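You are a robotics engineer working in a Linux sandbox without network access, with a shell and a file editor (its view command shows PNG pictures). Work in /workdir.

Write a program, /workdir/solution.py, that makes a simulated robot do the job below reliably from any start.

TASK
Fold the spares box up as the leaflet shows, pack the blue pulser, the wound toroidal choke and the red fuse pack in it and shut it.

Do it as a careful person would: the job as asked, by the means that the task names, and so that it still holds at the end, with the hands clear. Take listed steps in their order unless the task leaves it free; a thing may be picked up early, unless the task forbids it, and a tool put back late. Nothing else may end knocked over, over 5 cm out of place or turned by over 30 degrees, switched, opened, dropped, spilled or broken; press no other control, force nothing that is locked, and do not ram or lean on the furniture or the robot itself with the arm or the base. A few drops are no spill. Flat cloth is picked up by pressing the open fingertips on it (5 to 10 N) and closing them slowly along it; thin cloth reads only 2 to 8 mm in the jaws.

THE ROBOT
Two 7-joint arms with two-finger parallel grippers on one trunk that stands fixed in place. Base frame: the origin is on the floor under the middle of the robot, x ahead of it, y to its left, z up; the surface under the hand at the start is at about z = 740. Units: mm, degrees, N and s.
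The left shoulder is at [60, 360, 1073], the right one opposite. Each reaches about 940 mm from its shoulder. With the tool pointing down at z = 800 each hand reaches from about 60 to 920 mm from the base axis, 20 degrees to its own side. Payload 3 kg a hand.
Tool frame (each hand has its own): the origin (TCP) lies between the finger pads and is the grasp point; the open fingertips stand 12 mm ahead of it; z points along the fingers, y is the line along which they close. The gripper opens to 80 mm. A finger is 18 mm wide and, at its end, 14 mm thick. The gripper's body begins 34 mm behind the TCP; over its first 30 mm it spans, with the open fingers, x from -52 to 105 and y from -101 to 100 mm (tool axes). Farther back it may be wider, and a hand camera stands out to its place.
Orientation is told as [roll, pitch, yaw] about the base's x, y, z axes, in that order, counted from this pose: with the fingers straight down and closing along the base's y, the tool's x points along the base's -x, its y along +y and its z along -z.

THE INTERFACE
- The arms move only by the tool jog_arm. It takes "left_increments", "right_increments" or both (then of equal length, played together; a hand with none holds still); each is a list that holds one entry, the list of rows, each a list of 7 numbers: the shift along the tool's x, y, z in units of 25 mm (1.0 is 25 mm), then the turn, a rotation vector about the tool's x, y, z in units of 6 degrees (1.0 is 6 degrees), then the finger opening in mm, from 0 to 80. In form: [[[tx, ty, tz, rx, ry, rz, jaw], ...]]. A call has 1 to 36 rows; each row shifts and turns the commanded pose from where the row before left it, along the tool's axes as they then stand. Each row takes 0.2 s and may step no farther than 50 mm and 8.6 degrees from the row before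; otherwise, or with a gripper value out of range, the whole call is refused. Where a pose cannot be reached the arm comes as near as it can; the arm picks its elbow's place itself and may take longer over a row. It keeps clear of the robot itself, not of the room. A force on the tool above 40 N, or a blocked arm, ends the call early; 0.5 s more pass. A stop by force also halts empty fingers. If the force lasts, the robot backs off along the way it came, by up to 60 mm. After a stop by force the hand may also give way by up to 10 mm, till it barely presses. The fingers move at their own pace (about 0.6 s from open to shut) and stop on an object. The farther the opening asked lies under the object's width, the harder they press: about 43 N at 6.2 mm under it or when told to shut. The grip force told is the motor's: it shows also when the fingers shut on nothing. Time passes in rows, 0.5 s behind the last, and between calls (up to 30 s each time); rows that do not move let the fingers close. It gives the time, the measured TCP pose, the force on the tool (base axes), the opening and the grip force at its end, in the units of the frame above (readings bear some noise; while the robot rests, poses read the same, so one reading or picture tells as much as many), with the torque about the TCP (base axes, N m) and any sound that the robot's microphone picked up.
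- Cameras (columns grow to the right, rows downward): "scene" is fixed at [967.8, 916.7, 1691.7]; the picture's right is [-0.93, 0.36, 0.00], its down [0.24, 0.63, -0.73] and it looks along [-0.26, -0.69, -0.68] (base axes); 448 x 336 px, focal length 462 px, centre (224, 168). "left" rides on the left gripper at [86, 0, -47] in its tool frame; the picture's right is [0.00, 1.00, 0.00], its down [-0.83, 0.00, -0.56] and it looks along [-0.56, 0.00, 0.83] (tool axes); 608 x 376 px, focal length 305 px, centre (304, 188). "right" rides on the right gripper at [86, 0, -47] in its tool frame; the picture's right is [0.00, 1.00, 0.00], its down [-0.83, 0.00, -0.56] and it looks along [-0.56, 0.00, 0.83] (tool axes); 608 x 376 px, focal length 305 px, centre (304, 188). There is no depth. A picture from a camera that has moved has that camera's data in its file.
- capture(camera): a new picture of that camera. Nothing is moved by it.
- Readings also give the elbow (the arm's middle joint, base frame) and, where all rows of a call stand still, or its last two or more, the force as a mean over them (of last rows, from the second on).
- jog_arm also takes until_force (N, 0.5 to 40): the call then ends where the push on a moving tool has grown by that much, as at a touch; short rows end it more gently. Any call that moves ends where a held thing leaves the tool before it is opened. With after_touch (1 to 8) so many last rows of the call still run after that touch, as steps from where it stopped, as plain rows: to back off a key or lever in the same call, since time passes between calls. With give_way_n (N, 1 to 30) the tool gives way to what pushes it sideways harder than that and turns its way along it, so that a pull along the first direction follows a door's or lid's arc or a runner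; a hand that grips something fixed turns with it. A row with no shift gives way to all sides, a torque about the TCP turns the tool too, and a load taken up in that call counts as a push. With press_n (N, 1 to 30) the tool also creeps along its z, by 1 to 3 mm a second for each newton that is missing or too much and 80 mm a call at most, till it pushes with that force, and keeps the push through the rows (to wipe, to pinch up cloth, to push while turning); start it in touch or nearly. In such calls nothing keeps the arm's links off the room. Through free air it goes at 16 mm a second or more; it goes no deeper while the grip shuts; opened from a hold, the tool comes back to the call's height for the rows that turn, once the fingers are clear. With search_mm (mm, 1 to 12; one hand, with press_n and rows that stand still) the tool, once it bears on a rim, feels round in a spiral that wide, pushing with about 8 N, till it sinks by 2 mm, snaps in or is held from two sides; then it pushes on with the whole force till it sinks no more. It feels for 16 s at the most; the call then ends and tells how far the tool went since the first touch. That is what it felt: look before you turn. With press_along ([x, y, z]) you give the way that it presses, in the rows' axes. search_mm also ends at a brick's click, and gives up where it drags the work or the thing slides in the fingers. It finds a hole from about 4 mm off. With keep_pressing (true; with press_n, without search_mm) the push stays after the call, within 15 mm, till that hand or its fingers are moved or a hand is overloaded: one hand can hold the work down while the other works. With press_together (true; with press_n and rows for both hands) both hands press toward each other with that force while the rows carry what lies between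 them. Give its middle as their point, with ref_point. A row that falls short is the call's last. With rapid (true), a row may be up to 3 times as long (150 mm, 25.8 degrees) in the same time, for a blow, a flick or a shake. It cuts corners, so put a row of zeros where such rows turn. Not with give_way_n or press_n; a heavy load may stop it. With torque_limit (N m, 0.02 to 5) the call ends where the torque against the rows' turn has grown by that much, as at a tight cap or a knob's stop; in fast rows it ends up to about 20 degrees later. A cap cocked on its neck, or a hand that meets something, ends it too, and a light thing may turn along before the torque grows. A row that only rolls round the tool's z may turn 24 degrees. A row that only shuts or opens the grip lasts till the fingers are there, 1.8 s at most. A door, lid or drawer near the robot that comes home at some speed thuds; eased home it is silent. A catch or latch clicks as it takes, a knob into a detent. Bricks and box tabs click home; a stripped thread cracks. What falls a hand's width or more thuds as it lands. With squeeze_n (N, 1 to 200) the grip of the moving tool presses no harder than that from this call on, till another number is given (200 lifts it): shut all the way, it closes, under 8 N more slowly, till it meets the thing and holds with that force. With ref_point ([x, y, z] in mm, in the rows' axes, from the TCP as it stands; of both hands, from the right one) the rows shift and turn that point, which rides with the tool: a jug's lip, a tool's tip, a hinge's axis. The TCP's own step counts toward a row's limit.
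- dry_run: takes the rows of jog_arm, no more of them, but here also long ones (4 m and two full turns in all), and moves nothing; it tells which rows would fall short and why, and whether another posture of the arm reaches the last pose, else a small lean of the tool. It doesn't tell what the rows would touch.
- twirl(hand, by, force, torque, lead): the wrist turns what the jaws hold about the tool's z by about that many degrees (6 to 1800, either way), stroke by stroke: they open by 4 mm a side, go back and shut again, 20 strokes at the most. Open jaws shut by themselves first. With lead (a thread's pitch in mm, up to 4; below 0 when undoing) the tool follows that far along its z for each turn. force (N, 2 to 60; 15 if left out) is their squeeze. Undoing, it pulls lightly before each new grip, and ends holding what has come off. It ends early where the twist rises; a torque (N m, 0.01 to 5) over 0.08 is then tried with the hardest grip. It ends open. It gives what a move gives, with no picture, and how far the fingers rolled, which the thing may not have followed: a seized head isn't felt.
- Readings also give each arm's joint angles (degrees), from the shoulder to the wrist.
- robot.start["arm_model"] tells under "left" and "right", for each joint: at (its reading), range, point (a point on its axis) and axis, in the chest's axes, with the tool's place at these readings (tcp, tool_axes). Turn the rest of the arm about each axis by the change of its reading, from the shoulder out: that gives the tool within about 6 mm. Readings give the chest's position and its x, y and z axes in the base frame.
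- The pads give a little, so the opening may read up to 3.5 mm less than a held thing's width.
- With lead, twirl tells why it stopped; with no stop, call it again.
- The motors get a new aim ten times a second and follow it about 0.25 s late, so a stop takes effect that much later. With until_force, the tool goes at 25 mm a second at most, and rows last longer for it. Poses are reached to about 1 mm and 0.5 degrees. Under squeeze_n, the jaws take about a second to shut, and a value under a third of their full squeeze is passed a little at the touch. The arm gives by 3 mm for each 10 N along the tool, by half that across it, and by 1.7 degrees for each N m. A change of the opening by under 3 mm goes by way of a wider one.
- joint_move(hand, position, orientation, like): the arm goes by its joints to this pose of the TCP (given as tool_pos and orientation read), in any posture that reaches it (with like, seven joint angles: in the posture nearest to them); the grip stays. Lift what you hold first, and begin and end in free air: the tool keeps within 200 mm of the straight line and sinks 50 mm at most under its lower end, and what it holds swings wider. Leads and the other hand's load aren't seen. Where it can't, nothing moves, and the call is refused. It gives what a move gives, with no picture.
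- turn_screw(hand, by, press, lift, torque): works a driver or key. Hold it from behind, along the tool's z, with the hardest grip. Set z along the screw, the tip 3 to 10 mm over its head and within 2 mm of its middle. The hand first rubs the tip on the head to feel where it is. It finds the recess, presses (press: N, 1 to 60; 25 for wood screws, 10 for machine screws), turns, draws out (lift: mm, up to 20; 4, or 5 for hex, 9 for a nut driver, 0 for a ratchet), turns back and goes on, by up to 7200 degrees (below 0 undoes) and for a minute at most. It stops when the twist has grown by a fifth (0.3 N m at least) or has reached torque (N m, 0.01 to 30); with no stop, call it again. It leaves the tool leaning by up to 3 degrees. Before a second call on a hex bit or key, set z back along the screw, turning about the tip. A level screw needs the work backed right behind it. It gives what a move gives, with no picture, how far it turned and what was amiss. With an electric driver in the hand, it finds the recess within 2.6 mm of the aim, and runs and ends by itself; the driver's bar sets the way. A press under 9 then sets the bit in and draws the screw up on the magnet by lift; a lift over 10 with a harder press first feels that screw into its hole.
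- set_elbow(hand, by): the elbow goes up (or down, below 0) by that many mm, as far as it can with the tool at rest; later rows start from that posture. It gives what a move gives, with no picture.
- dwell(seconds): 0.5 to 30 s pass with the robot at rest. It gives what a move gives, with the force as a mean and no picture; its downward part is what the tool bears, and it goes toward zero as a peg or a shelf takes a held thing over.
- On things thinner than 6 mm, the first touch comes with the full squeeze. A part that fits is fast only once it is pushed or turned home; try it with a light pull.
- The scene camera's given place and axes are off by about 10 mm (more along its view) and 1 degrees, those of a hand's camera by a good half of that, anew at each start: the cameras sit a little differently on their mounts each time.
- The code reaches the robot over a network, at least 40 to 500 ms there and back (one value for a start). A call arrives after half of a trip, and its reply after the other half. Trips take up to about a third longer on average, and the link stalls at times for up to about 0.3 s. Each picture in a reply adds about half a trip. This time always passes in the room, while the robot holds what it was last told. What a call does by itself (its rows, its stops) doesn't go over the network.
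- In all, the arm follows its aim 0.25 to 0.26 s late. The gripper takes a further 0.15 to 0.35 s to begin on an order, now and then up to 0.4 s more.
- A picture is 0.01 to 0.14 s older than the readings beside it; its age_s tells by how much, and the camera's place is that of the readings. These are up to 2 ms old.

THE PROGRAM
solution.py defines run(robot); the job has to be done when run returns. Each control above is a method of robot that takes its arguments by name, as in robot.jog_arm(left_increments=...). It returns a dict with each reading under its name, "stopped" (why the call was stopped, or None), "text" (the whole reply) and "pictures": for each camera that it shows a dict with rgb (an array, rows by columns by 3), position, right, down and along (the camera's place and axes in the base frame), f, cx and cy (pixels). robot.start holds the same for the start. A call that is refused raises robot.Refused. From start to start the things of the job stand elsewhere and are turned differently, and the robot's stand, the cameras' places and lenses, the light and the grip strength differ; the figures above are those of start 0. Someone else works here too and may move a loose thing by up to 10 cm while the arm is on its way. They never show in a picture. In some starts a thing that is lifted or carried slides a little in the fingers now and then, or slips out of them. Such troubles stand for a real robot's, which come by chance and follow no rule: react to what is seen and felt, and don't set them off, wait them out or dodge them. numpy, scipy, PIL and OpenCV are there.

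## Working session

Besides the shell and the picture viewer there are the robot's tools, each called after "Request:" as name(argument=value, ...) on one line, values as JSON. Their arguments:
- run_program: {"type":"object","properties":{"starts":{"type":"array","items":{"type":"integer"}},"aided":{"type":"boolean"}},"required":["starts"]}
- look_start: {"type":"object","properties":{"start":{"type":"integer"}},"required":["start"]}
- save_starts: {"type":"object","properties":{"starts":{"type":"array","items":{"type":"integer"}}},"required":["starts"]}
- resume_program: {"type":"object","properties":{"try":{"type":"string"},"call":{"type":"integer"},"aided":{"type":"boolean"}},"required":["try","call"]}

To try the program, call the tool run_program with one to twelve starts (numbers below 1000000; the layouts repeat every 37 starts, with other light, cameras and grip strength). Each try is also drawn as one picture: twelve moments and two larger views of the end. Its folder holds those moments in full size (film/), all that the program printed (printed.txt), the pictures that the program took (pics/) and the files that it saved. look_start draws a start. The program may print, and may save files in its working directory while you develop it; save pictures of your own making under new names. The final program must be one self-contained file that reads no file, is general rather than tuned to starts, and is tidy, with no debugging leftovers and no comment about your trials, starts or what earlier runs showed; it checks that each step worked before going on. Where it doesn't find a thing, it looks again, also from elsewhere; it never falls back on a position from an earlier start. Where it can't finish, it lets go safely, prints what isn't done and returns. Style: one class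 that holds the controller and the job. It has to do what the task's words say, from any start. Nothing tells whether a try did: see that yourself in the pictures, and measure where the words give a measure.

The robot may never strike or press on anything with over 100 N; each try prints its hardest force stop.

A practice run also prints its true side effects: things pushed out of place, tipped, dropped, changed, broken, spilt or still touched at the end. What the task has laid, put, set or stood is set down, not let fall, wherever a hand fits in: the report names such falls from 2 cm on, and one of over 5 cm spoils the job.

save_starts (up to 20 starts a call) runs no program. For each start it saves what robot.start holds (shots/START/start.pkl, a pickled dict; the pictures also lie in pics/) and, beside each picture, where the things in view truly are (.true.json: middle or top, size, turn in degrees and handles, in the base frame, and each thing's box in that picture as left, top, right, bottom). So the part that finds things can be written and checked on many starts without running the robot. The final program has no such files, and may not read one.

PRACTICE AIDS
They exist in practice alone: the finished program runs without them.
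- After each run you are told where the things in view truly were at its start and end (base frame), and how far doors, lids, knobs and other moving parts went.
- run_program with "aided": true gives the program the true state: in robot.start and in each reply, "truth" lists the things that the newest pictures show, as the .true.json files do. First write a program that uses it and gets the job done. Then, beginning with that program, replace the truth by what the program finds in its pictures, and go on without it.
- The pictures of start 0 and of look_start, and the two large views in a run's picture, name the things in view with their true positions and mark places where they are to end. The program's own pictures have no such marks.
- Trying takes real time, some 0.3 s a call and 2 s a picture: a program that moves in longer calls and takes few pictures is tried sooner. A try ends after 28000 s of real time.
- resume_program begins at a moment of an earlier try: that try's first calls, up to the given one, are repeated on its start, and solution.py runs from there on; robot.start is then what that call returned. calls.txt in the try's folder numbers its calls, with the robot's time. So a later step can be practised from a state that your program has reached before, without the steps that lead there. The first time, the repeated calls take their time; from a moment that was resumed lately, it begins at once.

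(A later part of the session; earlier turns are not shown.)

```bash
cd /workdir && wc -l src/* && cat src/d_job.py
```

```text
  199 src/a_head.py
  248 src/b_motion.py
  308 src/c_vision.py
  509 src/d_job.py
    3 src/e_run.py
 1267 total
    # ------------------------------------------------------------------ folding

    def step(self, what, done, action, expected=None, tries=3):
        """Repeats an action until the pictures show that it has worked. It should leave panels at the expected angles."""
        for _ in range(tries):
            if done():
                return
            try:
                action()
            except InterruptedError as trouble:
                print(f'{what}: {trouble}')
                self.let_go()
            self.rise()
            self.survey(expected or {})
        if not done():
            raise RuntimeError(what)

    def crowding(self, axis):
        """From 0 to 1, how much room to the side the far arm needs when the hands work along the box's x or y."""
        in_line = self.box_axes[:2, axis] @ unit(self.origin[:2]) * (-1, 1)[axis]
        far_hand = self.lid_hand if in_line > 0 else self.tray_hand
        return np.interp(abs(in_line), {'left': (.85, 1), 'right': (.55, .92)}[far_hand], (0, 1))

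    def stagger(self):
        return 15 + 30 * self.crowding(1)

    def crease(self, panel):
        """Hand, point on the crease, outward azimuth, width and the hand's lean along the crease, to its own side."""
        if panel == 'flap':
            return self.lid_hand, vec(-15, FLAP_Y), 90, FLAP_WIDTH, vec(-14, 0)
        hand, side, az = (self.lid_hand, -1, 180) if 'left' in panel else (self.tray_hand, 1, 0)
        if 'side' in panel:
            x, width, spots, best, sway = SIDE_X, SIDE_WIDTH, range(-50, 51, 5), -side * 30 * self.crowding(0), 0
        else:
            x, width, spots = WING_X, WING_WIDTH, range(190, 236, 5)
            best, sway = (200 + 25 * self.crowding(0), 0) if side < 0 else (200, -12)

        def room(y):
            pose = self.in_base(hand, vec(side * (x + width + 16), y, 0, az, 0, sway, 2 if sway else 30))
            return min(8, self.clearance(hand, pose, self.obstacles())) - abs(y - best) / 20

        return hand, vec(side * x, max(spots, key=room)), az, width, vec(0, sway)

    def lift_edge(self, hand, across, outward, width, angle, crush=0):
        """Catches a flat panel's edge by friction and bends it up, so that a gap stays under it.

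        The finger's arc shrinks by crush on the way, which drives the crease down onto the table.
        """
        for _ in range(3):
            self.skim_table(hand, across(0, 0)['z'])
            depth = self.bear_on(hand, lambda d: across(FINGER + width - d, SKIM), vec(*outward, 0), 6, 13)
            arc = [(width - crush * ramp(a, 8, 40)) * heading(a) for a in (2, 5, 8, 12, *range(17, angle + 1, 7))]
            self.go(hand, *(across(FINGER + out - depth, SKIM + up) for out, up in arc))
            caught = self.force(hand) @ vec(*outward, 1) > 3
            self.origin = self.origin - self.box_axes[:, :2] @ outward * (depth - 3)
            self.go(hand, across(width + 17, 4 + width * sin(angle), n=3), across(width + 17, 7, n=2),
                    across(width + 17, 2.5, n=2))
            if caught:
                return

    def fold_panel(self, panel, bend_to, lean, hold_at, hold_lean):
        """Folds a side, wing or flap by bend_to degrees, from which it springs back by about two fifths."""
        hand, hinge, az, width, sway = self.crease(panel)
        outward, dip = heading(az), FINGER_END * sin(np.linalg.norm(sway))

        def across(distance, z, tilt=0, **more):
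            lx, ly = tilt * outward + sway
            return to(*(hinge + outward * distance), z + dip, lx=lx, ly=ly, **more)

        def under_edge(angle):
            return across(FINGER + (width - 4) * cos(angle), max(2.5, (width - 4) * sin(angle) - 6.5),
                          np.interp(angle, (12, 60), (0, min(lean, 10))))

        def on_face(angle, **more):
            radius, off = .66 * width, CARD / 2 + FINGER * abs(sin(angle + lean))
            return across(radius * cos(angle) + off * sin(angle), radius * sin(angle) - off * cos(angle), lean, **more)

        hold_az = az + (225 if panel == 'flap' else 180)
        lx, ly = hold_lean * heading(hold_az)
        hold = to(*hinge + hold_at, az=hold_az, lx=lx, ly=ly, jaw=80 if 'side' in panel else 60)
        now = self.angle[panel]
        first = float(np.clip(now - 15, 12, 60))
        start = across(width - 4, 7) if now < 10 else across(width * cos(now) + 15, under_edge(first)['z'] - dip)
        self.hold_and_reach(hand, dict(start, az=az, jaw=0 if dip else 30), hold)
        if now < 10:  # coming from over the card, the fingers cannot land on a part that lies close by
            self.go(hand, across(width + 15, 7, n=4), across(width + 15, 4, n=2), across(width + 15, SKIM, n=4))
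            self.lift_edge(hand, across, outward, width, 38)
        path = [dict(under_edge(first), n=3)] + [under_edge(a) for a in np.linspace(first, 76, 8)[1:]]
        if bend_to > 90:
            sweep = np.linspace(95, bend_to, 2 + int(bend_to - 95) // 15)
            path += [on_face(a, n=2 if a < 135 else 5) for a in sweep] + [to(n=14)]
            path += [on_face(a) for a in sweep[::-2]] + [across(22, .8 * width, lean, n=2)]
        self.go(hand, *path, across(width + 15, width, n=3))

    def fold_sides(self):
        left, right, y = 'left side', 'right side', 65 * self.crowding(0)
        self.step('raising the first side', lambda: self.angle[left] > 22,
                  lambda: self.fold_panel(left, 76, 10, (112, -y), 14), {left: 38})
        self.step('folding the second side', lambda: self.angle[right] > 72,
                  lambda: self.fold_panel(right, 156, 15, (-115, y), 12), {right: 82, 'right front ear': -25, 'right back ear': -25})
        self.step('folding the first side', lambda: self.angle[left] > 72,
                  lambda: self.fold_panel(left, 156, 20, (128, -y), 5), {left: 82, 'left front ear': -20, 'left back ear': -20})

    def fold_ear(self, ear, side, end):
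        """Swings an ear inward with the pad of the outer finger; low at first, lest the side lean in."""
        hand, jaw, bend_to = self.lid_hand if end > 0 else self.tray_hand, 32, 154

        def at(angle, z):
            off = CARD / 2 + 7 * abs(cos(angle)) + FINGER * abs(sin(angle))
            return to(side * (SIDE_X - 40 * sin(angle) + off * cos(angle) - 7 - jaw / 2),
                      end * (EAR_Y + 40 * cos(angle) + off * sin(angle)), z)

        hold = to(end * min(self.stagger(), 35), -end * 115, az=-end * 90, lx=0, ly=-end * 18, jaw=70)
        gap = 7 + SIDE_WIDTH * max(0, cos(self.angle[PANELS[ear][0]]))
        start = dict(at(min(-20, self.angle[ear]), 11), az=end * 90, lx=0, ly=end * 12, jaw=jaw + 2 * gap)
        self.hold_and_reach(hand, start, hold)
        self.go(hand, to(jaw=jaw, n=2), *(at(a, 11) for a in (-15, 0, 15, 30, 45)), at(60, 14), at(75, 18), at(90, 20),
                *(at(a, 20) for a in np.linspace(102, bend_to, 5)), to(n=18),
                *(at(a, 24) for a in np.linspace(bend_to - 15, 45, 5)))

    def fold_ears(self):
        for end, name in ((-1, 'front'), (1, 'back')):
            for side, ear in ((-1, f'left {name} ear'), (1, f'right {name} ear')):
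                self.step(f'folding a {name} ear', lambda: self.angle[ear] > 73, lambda: self.fold_ear(ear, side, end), {ear: 85})

    def back_hold(self):
        return to(-self.stagger(), 114, az=90, lx=0, ly=20, jaw=50)

    def curl_front(self):
        """Creases the inner wall and stands it up. Pushing down on its edge keeps the narrow wall top from giving way."""
        hand, width = self.tray_hand, 46

        def across(distance, z, **more):
            return to(0, -INNER_Y - distance, z, **more)

        def on_edge(angle):
            overlap = np.interp(angle, (25, 90), (5, 18))
            return across(FINGER - 4 + width * cos(angle), max(2.5, 2 + width * sin(angle) - overlap))

        def on_face(angle):
            return across(*(vec(FINGER, 3) + 27 * heading(angle) + CARD / 2 * heading(angle - 90)), n=2)

        now = self.front_slope()
        first = float(np.clip(now - 20, 12, 50))
        start = across(width + 15, SKIM if now < 12 else on_edge(first)['z'], az=-90, lx=0, ly=0, jaw=12)
        self.hold_and_reach(hand, start, self.back_hold(), press=25)
        if now < 12:
            self.lift_edge(hand, across, vec(0, -1), width, 66, crush=5)
        self.go(hand, dict(on_edge(first), n=3), *(on_edge(a) for a in np.linspace(first, 90, 10)[1:]),
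                *(on_face(a) for a in (115, 132, 149)), to(n=8), across(2, 32, n=2), across(28, 55, n=2))

    def front_slope(self):
        return sum(self.angle[panel] for panel in FRONT)

    def raise_front(self):
        hand, room = self.tray_hand, self.crowding(1)

        def at(angle):
            return to(y=-WALL_Y - 50 * cos(angle) + 20 * sin(angle / 9), z=22 + 49 * sin(angle), ly=angle / 9)

        self.hold_and_reach(hand, to(20 * room, -135, 22, az=0, lx=10 * room, ly=0, jaw=60), self.back_hold())
        self.go(hand, to(y=-130, jaw=0, n=6), *(at(a) for a in np.linspace(10, 88, 9)), to(n=10),
                to(y=-105, jaw=70, ly=0, n=4), to(y=-115, z=110, n=2))

    def roll_front(self):
        """Stands the front wall up, rolls the inner wall over the ears and down, and presses its tabs into the slots."""
        hand, x = self.tray_hand, max(0, self.stagger() - 22)

        def pad(y, z, lean=-15, jaw=60, n=2):
            """Places the end of the inner finger's pad."""
            return to(x, y - jaw / 2 * cos(lean), z + jaw / 2 * sin(lean), ly=lean, jaw=jaw, n=n)

        on_back_ears = to(0, EAR_Y + 2, az=90, lx=0, ly=20, jaw=80)
        self.hold_and_reach(hand, dict(pad(-155, 57, jaw=20), az=0, lx=0), on_back_ears, height=48, press=12)
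        self.go(self.lid_hand, to(y=EAR_Y - 1, z=42, jaw=61, n=5))
        self.go(hand, pad(-124, 58, n=3), pad(-103, 65), pad(-70, 66, n=3), pad(-58, 55), pad(-54, 42),
                pad(-52, 29, jaw=52), pad(-51, 18, -16, 46, 3))
        told = self.go(hand, to(y=-73, z=13, jaw=0, n=3), to(n=2))
        told += self.go(hand, to(y=-EAR_Y, z=11, ly=-8, n=4))
        told += self.go(hand, to(y=-EAR_Y, z=10, ly=0, n=4))
        self.go(self.lid_hand, to(y=84, z=56, n=2), to(-20, 115, 80, n=2))
        for depth in (7, 9, 11):  # the palm presses; in a slack grip that bears on the outside, the tabs can find their slots
            told += self.go(hand, to(z=3, n=3))
            told += self.go(hand, to(y=2 - EAR_Y, n=3), to(y=6 - EAR_Y, z=-depth, n=6), to(n=4), squeeze_n=2)
            told += self.go(hand, to(z=2, n=3), to(y=-EAR_Y, n=2), squeeze_n=200)
            if 'click' in told:
                break
        self.go(hand, to(z=9, n=2), to(jaw=70, n=4))
        if 'click' in told:  # a last press on its top sets the double wall square
            self.go(hand, to(z=62, n=3), to(jaw=0, n=5), to(y=1 - EAR_Y, z=55, n=2))
            self.bear_on(hand, lambda depth: to(z=52 - depth), vec(0, 0, 1), 11, 32)

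    def fold_front(self):
        def edge_height():
            return self.outlines(self.angle)['inner wall'][1, 2] - TABLE

        self.step('lifting the inner wall', lambda: self.front_slope() > 55, self.curl_front, dict(zip(FRONT, (0, 15, 58))))
        self.step('raising the front wall', lambda: edge_height() > 68, self.raise_front, dict(zip(FRONT, (41, 12, 38))))
        self.step('locking the inner wall', lambda: self.front_slope() > 255, self.roll_front, dict(zip(FRONT, (89, 85, 95))))

    def slide_needed(self, lid_places, tray_places, most, height):
        """The slide along y that brings these (x, y, az, lx, ly) in easy reach, with room for the hands from that height up.

        It had best end no farther than most from the first place.
        """
        slid, obstacles = self.box_axes[:, 1] @ (self.origin - self.first_origin), self.obstacles()

        def drawbacks(slide):
            poses = [(hand, self.in_base(hand, vec(x, y + slide, 0, *turn, 30)))
                     for hand, places in ((self.lid_hand, lid_places), (self.tray_hand, tray_places)) for x, y, *turn in places]
            stretches = [self.stretch(hand, pose) for hand, pose in poses]
            room = min(10, *(self.clearance(hand, self.backed(pose, height), obstacles) for hand, pose in poses))
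            astray = max(most, slid + slide) - min(0, slide) / 2
            return max(ARM_SPAN, *stretches), astray - 2 * room, -min(ARM_CRAMPED, *stretches), abs(slide)

        best = min(np.arange(-260, 240, 5.), key=drawbacks)
        return best if abs(best) > 18 or drawbacks(0)[0] > ARM_SPAN + 5 else 0

    def slide_blank(self, distance):
        """Draws the flat blank along its length with the fingertips of both hands. A hand that pushes leans, lest it dig in."""
        y, lean = (-20, 15) if distance > 0 else (-115, 0)
        places = self.station({self.lid_hand: to(-50, y + 250, az=90, lx=0, ly=0, jaw=60),
                               self.tray_hand: to(45, y, az=-90, lx=0, ly=lean, jaw=60)})
        self.move({hand: [dict(place, z=14), to(z=7, n=3), to(z=.5 + FINGER * sin(place['ly']), n=3),
                          to(y=place['y'] + distance, n=int(abs(distance) / 8) + 2), to(z=14, n=3)]
                   for hand, place in places.items()})
        self.origin = self.origin + self.box_axes[:, 1] * distance * .8

    def slide_tray(self, distance):
        """Draws the box along its own length by its front wall."""
        hand, grip, rows = self.tray_hand, to(0, -EAR_Y, az=0, lx=0, ly=0, jaw=50), int(abs(distance) / 20) + 2
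        self.station({hand: grip, self.lid_hand: to(-65 - self.stagger(), 130 + max(distance, 0), az=90, lx=0, ly=0, jaw=50)})
        self.go(hand, dict(grip, z=22, n=5), to(jaw=0, n=5), to(y=distance - EAR_Y, n=rows), to(n=2), to(jaw=50, n=4))
        self.origin = self.origin + self.box_axes[:, 1] * distance

    def bring_in_reach(self, slide, *needs):
        self.step('sliding the box into reach', lambda: not self.slide_needed(*needs), lambda: slide(self.slide_needed(*needs)))

    def raise_lid(self):
        """Folds the back wall: one hand holds a side down while the other swings the lid up by its flap.

        That opens the flap's crease, so the flap is bent over again on the way back.
        """
        hand, holder, room = self.lid_hand, self.tray_hand, self.crowding(0)
        top, top_lean = 96 - 12 * room, 30 - 16 * room
        hold_lean = 16 + 12 * room + self.crowding(1) * (-14 if self.lid_is_far() else 7)
        now = max(0, self.angle['back wall'] + .75 * self.angle['lid'] - 2)

        def at(angle, lean, **more):
            tip = vec(WALL_Y, CARD / 2) + (FLAP_Y - WALL_Y + 2 * ramp(angle, 25, top)) * heading(angle) + 19 * heading(90 + lean)
            return to(-46, *tip, lx=0, ly=-lean, **more)

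        self.station({hand: dict(at(now, 0), y=at(now, 0)['y'] + 8, az=180, jaw=60),
                      holder: to(SIDE_X, -51, az=-90, lx=0, ly=-hold_lean, jaw=40)})
< truncated lines 262-266 >
...)), to(n=17), resumes=1)
        pose = self.place(hand)
        back = [at(*stage) for stage in np.linspace((azimuth(pose[1:3] - (WALL_Y, 0)) - 9, -pose[5]), (14, 47), 17)]
        self.go(hand, *back, to(n=11), *back[:-6:-1], at(34, 36, n=3), at(30, 12, n=6), to(jaw=60, n=4), to(z=self.free_z, n=3))
        self.go(holder, to(z=33, n=2), to(jaw=40, n=3))

    def fold_lid(self):
        self.bring_in_reach(self.slide_tray, [(-134, 200, 180, 0, 0), (-15, 332, 90, -14, 0)],
                            [(134, 200, 0, 0, -12), (47, 192, 0, 16, 0), (0, -EAR_Y, 0, 0, 0)], -70, 0)
        self.step('folding the flap', lambda: self.angle['flap'] > 52,
                  lambda: self.fold_panel('flap', 112, 15, (53, -103), 11), {'flap': 64})
        room = self.crowding(0)
        for wing, lean, hold_at in (('left wing', 11 + 5 * room, (124, -8 - 25 * room)), ('right wing', 11, (-124, 22 * room))):
            self.step('folding a wing', lambda: self.angle[wing] > 87,
                      lambda: self.fold_panel(wing, 178, lean, hold_at, lean), {wing: 95})
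        self.bring_in_reach(self.slide_tray, [(-35, 283, 180, 0, 0), (-25, 285, 90, 0, 22)], [(25, -125, -90, 0, -18)], 15, 30)

    def fold_tray(self):
        self.bring_in_reach(self.slide_blank, [(-145, 0, 180, 0, 0), (90, 107, 90, 0, 12), (-90, 107, 90, 0, 12)],
                            [(145, 0, 0, 0, 0), (-90, -107, -90, 0, -12), (90, -107, -90, 0, -12), (0, -165, 0, 0, -15)], 40, HIGH_Z)
        self.fold_sides()
        self.fold_ears()
        self.fold_front()

    # ------------------------------------------------------------------ packing

    def obstacles(self, part=None, back_wall=None):
        """Points on the other parts, on the leaflet and, with its back wall at that angle, on the box."""
        outlines = [rectangle(centre, yaw, size, TABLE + size[2])
                    for name, (centre, yaw, size) in self.parts.items() if name != part]
        if back_wall is not None:
            outlines += self.outlines(dict(self.angle, **{'back wall': back_wall})).values()
        outlines += list(np.linspace(self.leaflet[:2], self.leaflet[:1:-1], 12))
        return np.concatenate([along_outline(outline, 15)[0] for outline in outlines])

    def clearance(self, hand, pose, points):
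        """The least gap between these points and the hand or forearm. Shut jaws are taken to hold a part."""
        axes, span = self.tool_axes(pose), pose[6] / 2 + FINGER_END
        fingers = ((-FINGER, FINGER), (-span, span), (4, 46)) if pose[6] else ((-32, 32), (-42, 42), (-4, 46))
        boxes = np.array(HAND_BOXES + [fingers])
        outside = abs(((points - pose[:3]) @ axes * (1, 1, -1))[:, None] - boxes.mean(2)) - np.ptp(boxes, axis=2) / 2
        gap = (np.linalg.norm(np.maximum(outside, 0), axis=2) + np.minimum(outside.max(2), 0)).min()
        wrist = self.wrist(hand, pose)
        forearm = unit(SHOULDER[hand] - wrist)
        nearest = wrist + np.outer(np.clip((points - wrist) @ forearm, -50, 400), forearm)
        to_own_shoulder = (np.linalg.norm((vec(wrist, pose[:3]) - SHOULDER[hand])[:, :2], axis=1) - (0, 70)).min()
        return min(gap, np.linalg.norm(points - nearest, axis=1).min() - 70, (to_own_shoulder - 250) / 3)

    def cheapest(self, options, points, room):
        """Of options (cost, hand, poses), the best once a lack of room around the poses is added to the cost."""
        best = np.inf, None, None
        for cost, hand, poses in sorted(options, key=lambda option: option[0]):
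            total = cost
            for pose in poses:
                if total < best[0]:
                    total = max(total, cost + 3 * (room - self.clearance(hand, pose, points)))
            if total < best[0]:
                best = total, hand, poses
        return best

    def plan_grasp(self, part, back_wall):
        """The least awkward grasp as (cost, hand, pose). A far part is taken with the wrist leaning back."""
        centre, yaw, size = self.parts[part]
        options = []
        for hand, turn in itertools.product(HANDS, range(0, 360, 15)):
            skew, az = abs(wrap(4 * turn)) / 4, wrap(yaw + turn, MID_AZIMUTH[hand])
            jaw, twist = min(80, size[0] * abs(sin(turn)) + size[1] * abs(cos(turn)) + 20), abs(az - MID_AZIMUTH[hand])
            for lean, short in ((0, 0), (-10, 0), (10, 0), (20, 0), (30, 0), (40, 0), (42, 10)):
                tip = centre + vec(*-short * heading(az), max(4, 2 + FINGER * abs(sin(lean)), size[2] - 30))
                pose = vec(*tip, az, *-lean * heading(az), jaw)
                if self.stretch(hand, pose) < ARM_SPAN + 5 and twist < 150:
                    cost = .6 * abs(lean) + .7 * skew + short + twist / 40
                    cost += (hand == 'left') * (8 + max(0, -centre[1]) / 5)
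                    options.append((cost, hand, [pose + vec(0, 0, up, 0, 0, 0, 0) for up in (0, 50, 100)] + [self.backed(pose, 76)]))
        if not options:
            raise RuntimeError(f'reaching the {part}')
        cost, hand, poses = self.cheapest(options, self.obstacles(part, back_wall), 10)
        return cost, hand, poses[0]

    def plan_carry(self, part, back_wall, hand, grasp, x, y, az):
        """A low way from a grasp to over a place, as (cost, poses). The hand comes upright on the way."""
        start, options = self.in_box(grasp), []
        low = 84 + np.hypot(*start[4:6]) / 2
        if abs(self.resolve(hand, to(az=az))[3] - MID_AZIMUTH[hand]) > 150:
            az += 180
        for z, turn, (share_x, share_y), out in itertools.product(
                (low, 130, 200), (0, -40, 40, -80, 80), ((.5, .5), (0, .7), (0, .2), (.7, 0)), (0, -30, 30, 70)):
            via = start[:2] + (vec(x, y) - start[:2]) * (share_x, share_y) + (out * np.sign(start[0]), 0)
            pose, poses = vec(*grasp[:2], TABLE + z, *grasp[3:6], 0), []
            for waypoint in (to(*via, az=start[3] + turn, lx=start[4] / 2, ly=start[5] / 2), to(x, y, lx=0, ly=0), to(az=az)):
                poses += self.interpolate(hand, [waypoint], pose)
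                pose = poses[-1]
            strain = max(0, *(self.stretch(hand, pose) - ARM_SPAN - 5 for pose in poses))
            options.append(((z - low) / 4 + len(poses) / 8 + abs(out) / 30 + 20 * strain, hand, poses))
        return self.cheapest(options, self.obstacles(part, back_wall), 12)[::2]

    def park(self, hand):
        """Takes a hand away from the other one, then up and out to its own side."""
        back, out = (PARKING[hand] - self.origin) @ self.box_axes
        if np.linalg.norm(self.in_box(self.aim[hand])[:3] - out) > 30:
            aside = to(y=min(0, self.place(hand)[1])) if hand == self.tray_hand else to()
            self.travel(hand, self.upward(hand), aside, to(*back[:2], lx=0, ly=0), to(*back), to(*out))

    def backed(self, pose, rise):
        """The pose drawn back along the tool until it is that much higher."""
        axis = self.tool_axes(pose)[:, 2]
        return pose + vec(*axis * rise / axis[2], 0, 0, 0, 0)

    def hover(self, hand, pose):
        """Takes one hand to a pose by a high way, with the other out of its way."""
        way = []
        self.park(self.other(hand))
        if np.linalg.norm((pose - self.aim[hand])[[0, 1, 3]]) > 25:
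            way = [self.within_reach(hand, dict(self.waypoint(end), z=HIGH_Z)) for end in (self.aim[hand], pose)]
        self.travel(hand, *way, dict(self.waypoint(pose), n=3))

    def pick(self, part):
        """Grips a part, after a look from close by. Returns the hand and its pose."""
        _, hand, grasp = self.plan_grasp(part, self.angle['back wall'])
        for _ in range(4):
            self.hover(hand, self.backed(grasp, 76))
            self.locate(part, hand)
            _, hand, grasp = self.plan_grasp(part, self.angle['back wall'])
            if np.linalg.norm((self.backed(grasp, 76) - self.aim[hand])[[0, 1, 3]]) < 20:
                break
        self.hover(hand, self.backed(grasp, 76))
        self.go(hand, dict(self.waypoint(self.backed(grasp, 32)), n=2), resumes=0)
        self.jog({hand: self.interpolate(hand, [dict(self.waypoint(grasp), n=4)])}, until_force=5)
        if self.aim[hand][2] > grasp[2] + 1:
            raise InterruptedError('the fingers came down on something')
        self.go(hand, to(jaw=0, n=4), resumes=0)
        if not min(self.parts[part][2][:2]) - 7 < self.reading[hand + '_width'] < grasp[6] - 5:
            raise InterruptedError('the grasp missed')
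        self.carrier = hand
        return hand, grasp

    def transfer(self, part, x, y, az, floor):
        """Carries a part to a place and sets it down with a light grip, in which it can settle flat."""
        hand, grasp = self.pick(part)
        width = self.reading[hand + '_width']
        _, poses = self.plan_carry(part, self.angle['back wall'], hand, grasp, x, y, az)
        way = [self.waypoint(pose) for pose in poses]
        self.travel(hand, to(z=way[0]['z'], n=3), *way, to(z=floor + 12 + np.hypot(*grasp[4:6]) / 2, n=3))
        self.parts[part] = self.origin + self.box_axes @ (x, y, floor), *self.parts[part][1:]
        self.go(hand, to(n=2), to(z=floor + 3.5, n=5), squeeze_n=8, resumes=0)
        self.carrier = None
        self.go(hand, to(jaw=min(80, width + 10), n=4), to(z=75, n=4), squeeze_n=200)
        self.locate(part, hand)

    def let_go(self):
        """Opens the hands, after lowering a part that is held until it touches down."""
        for hand in HANDS:
            jaw = max(70, self.aim[hand][6])
            if hand == self.carrier and self.reading[hand + '_width'] > 15:
                self.jog({hand: self.interpolate(hand, [to(z=5, n=12)])}, until_force=3)
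                jaw = min(80, self.reading[hand + '_width'] + 16)
            self.jog({hand: self.interpolate(hand, [to(jaw=jaw, n=4)])}, squeeze_n=200)
        self.carrier = None

    def barred_by_lid(self, part):
        def cost(back_wall):
            grasp_cost, hand, grasp = self.plan_grasp(part, back_wall)
            return grasp_cost + self.plan_carry(part, back_wall, hand, grasp, *PLACES[part])[0]

        return cost(42) > cost(self.angle['back wall']) + 18

    def fetch(self, part):
        """Brings a part beside the box; toward the leaflet, since the table may end on the other side."""
        side = np.sign(self.box_axes[:, 0] @ (self.leaflet.mean(0) - self.origin))
        others = [centre for name, (centre, _, _) in self.parts.items() if name != part]

        def room(y):
            spot = self.origin + self.box_axes @ (side * 124, y, 0)
            return min([np.linalg.norm(spot - other) for other in others] + [90]) - abs(y - 30) / 10

        self.transfer(part, side * 124, max(range(-40, 71, 10), key=room), 90 + 90 * side, 0)

    def packed(self, part):
        """Whether a part lies about in its place, out of the way of the lid, its flap and its wings."""
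        centre, yaw, size = self.parts[part]
        corners = ((rectangle(centre, yaw, size, TABLE) - self.origin) @ self.box_axes)[:, :2]
        clear = size[2] < 48 and abs(corners[:, 0]).max() < 72 and corners[:, 1].min() > -65
        return clear and np.linalg.norm(corners.mean(0) - PLACES[part][:2]) < 20

    def pack(self):
        for part in PARTS.keys() - self.parts.keys():
            self.seek(part)
        for part in PARTS:
            self.step(f'fetching the {part}', lambda: not self.barred_by_lid(part), lambda: self.fetch(part))
        self.step('folding the back wall', lambda: self.lid_slope() > 14, self.raise_lid, dict(zip(BACK, (24, 0, 66))))
        for part in PARTS:
            self.step(f'packing the {part}', lambda: self.packed(part), lambda: self.transfer(part, *PLACES[part], CARD))

    # ------------------------------------------------------------------ shutting

    def shut_lid(self):
        """One hand swings the lid over; the other keeps the box from sliding and then tucks the flap in."""
        pusher, tucker, x = self.lid_hand, self.tray_hand, 26
        rest = min(self.lid_slope(), 35)
        wall_rises = (rest, 98) if self.angle['lid'] < 18 else (70, 155)  # a creased lid draws the wall up later

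        def on_lid(slope, **more):
            wall = np.interp(slope, wall_rises, (rest, 90))
            lean = np.interp(slope, (130, 158, 170, 178), (22, 31, 31, 22))
            along, overlap = max(slope, 90 - lean), np.interp(slope, (55, 90), (20, 42))
            corner = vec(WALL_Y, CARD / 2) + (TOP_Y - WALL_Y) * heading(wall) + (FLAP_Y - TOP_Y) * heading(slope)
            off = CARD / 2 + FINGER * abs(sin(along + lean))
            return to(-x, *corner - overlap * heading(along) + off * heading(along - 90), ly=lean, **more)

        def tuck(y, z, n=3):
            return to(x, y - FINGER * cos(18), z - FINGER * sin(18), n=n)

        start, to_shoulder = on_lid(rest - 3), unit(((SHOULDER[tucker] - self.origin) @ self.box_axes)[:2] - (x, -100))
        sway = 22 * to_shoulder[0] * max(0, -to_shoulder[1])  # leaning straight toward the shoulder keeps the elbow in
        start['y'] += 12 + FLAP_WIDTH * cos(rest + 50)
        self.station({pusher: dict(start, az=90, lx=0, jaw=40), tucker: dict(tuck(-100, 30), az=-90, lx=0, ly=0, jaw=0)})
        self.move({pusher: [dict(start, n=6)], tucker: [tuck(-100, 110), dict(tuck(-100, 75), lx=sway, ly=-18)]})
        self.untwist(tucker)
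        self.go(tucker, tuck(-100, 30), tuck(-82, 30))
        self.go(pusher, *(on_lid(a) for a in np.linspace(rest - 3, 130, 21)))
        self.go(tucker, tuck(-118, 30), tuck(-118, 70))
        self.go(pusher, *(on_lid(a) for a in np.linspace(135, 158, 6)))
        for reach in (-62, -55, -49):
            self.go(tucker, tuck(reach, 69, 8))
            self.move({pusher: [on_lid(166, n=5), to(n=2)], tucker: [tuck(reach, 66, 5)]})
            if self.force(pusher)[2] < 10:
                break
            self.go(pusher, on_lid(158, n=2))
        self.move({pusher: [on_lid(170, n=4)], tucker: [tuck(-69, 65, 4)]})
        self.go(tucker, tuck(-100, 66))
        self.go(pusher, on_lid(176, n=3), on_lid(180, n=4), to(n=10))
        self.move({pusher: [to(z=75, n=3), to(y=130, z=150, ly=8, n=5)], tucker: [to(n=5), to(y=-70, z=130, lx=0, ly=0, n=6)]})

    def lid_slope(self):
        return self.angle['back wall'] + self.angle['lid']

    def is_shut(self):
        return self.lid_slope() > 173 and self.angle['back wall'] > 78

    def run(self):
        try:
            self.find_all()
            self.fold_tray()
            self.fold_lid()
            self.pack()
            self.step('shutting the lid', self.is_shut, self.shut_lid, dict(zip(BACK, (89, 92, 87))))
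        except (RuntimeError, InterruptedError, self.robot.Refused) as trouble:
            print(f'Not done: {trouble}, and all that follows it.')
            with contextlib.suppress(InterruptedError, self.robot.Refused):
                self.let_go()
                self.rise()
```

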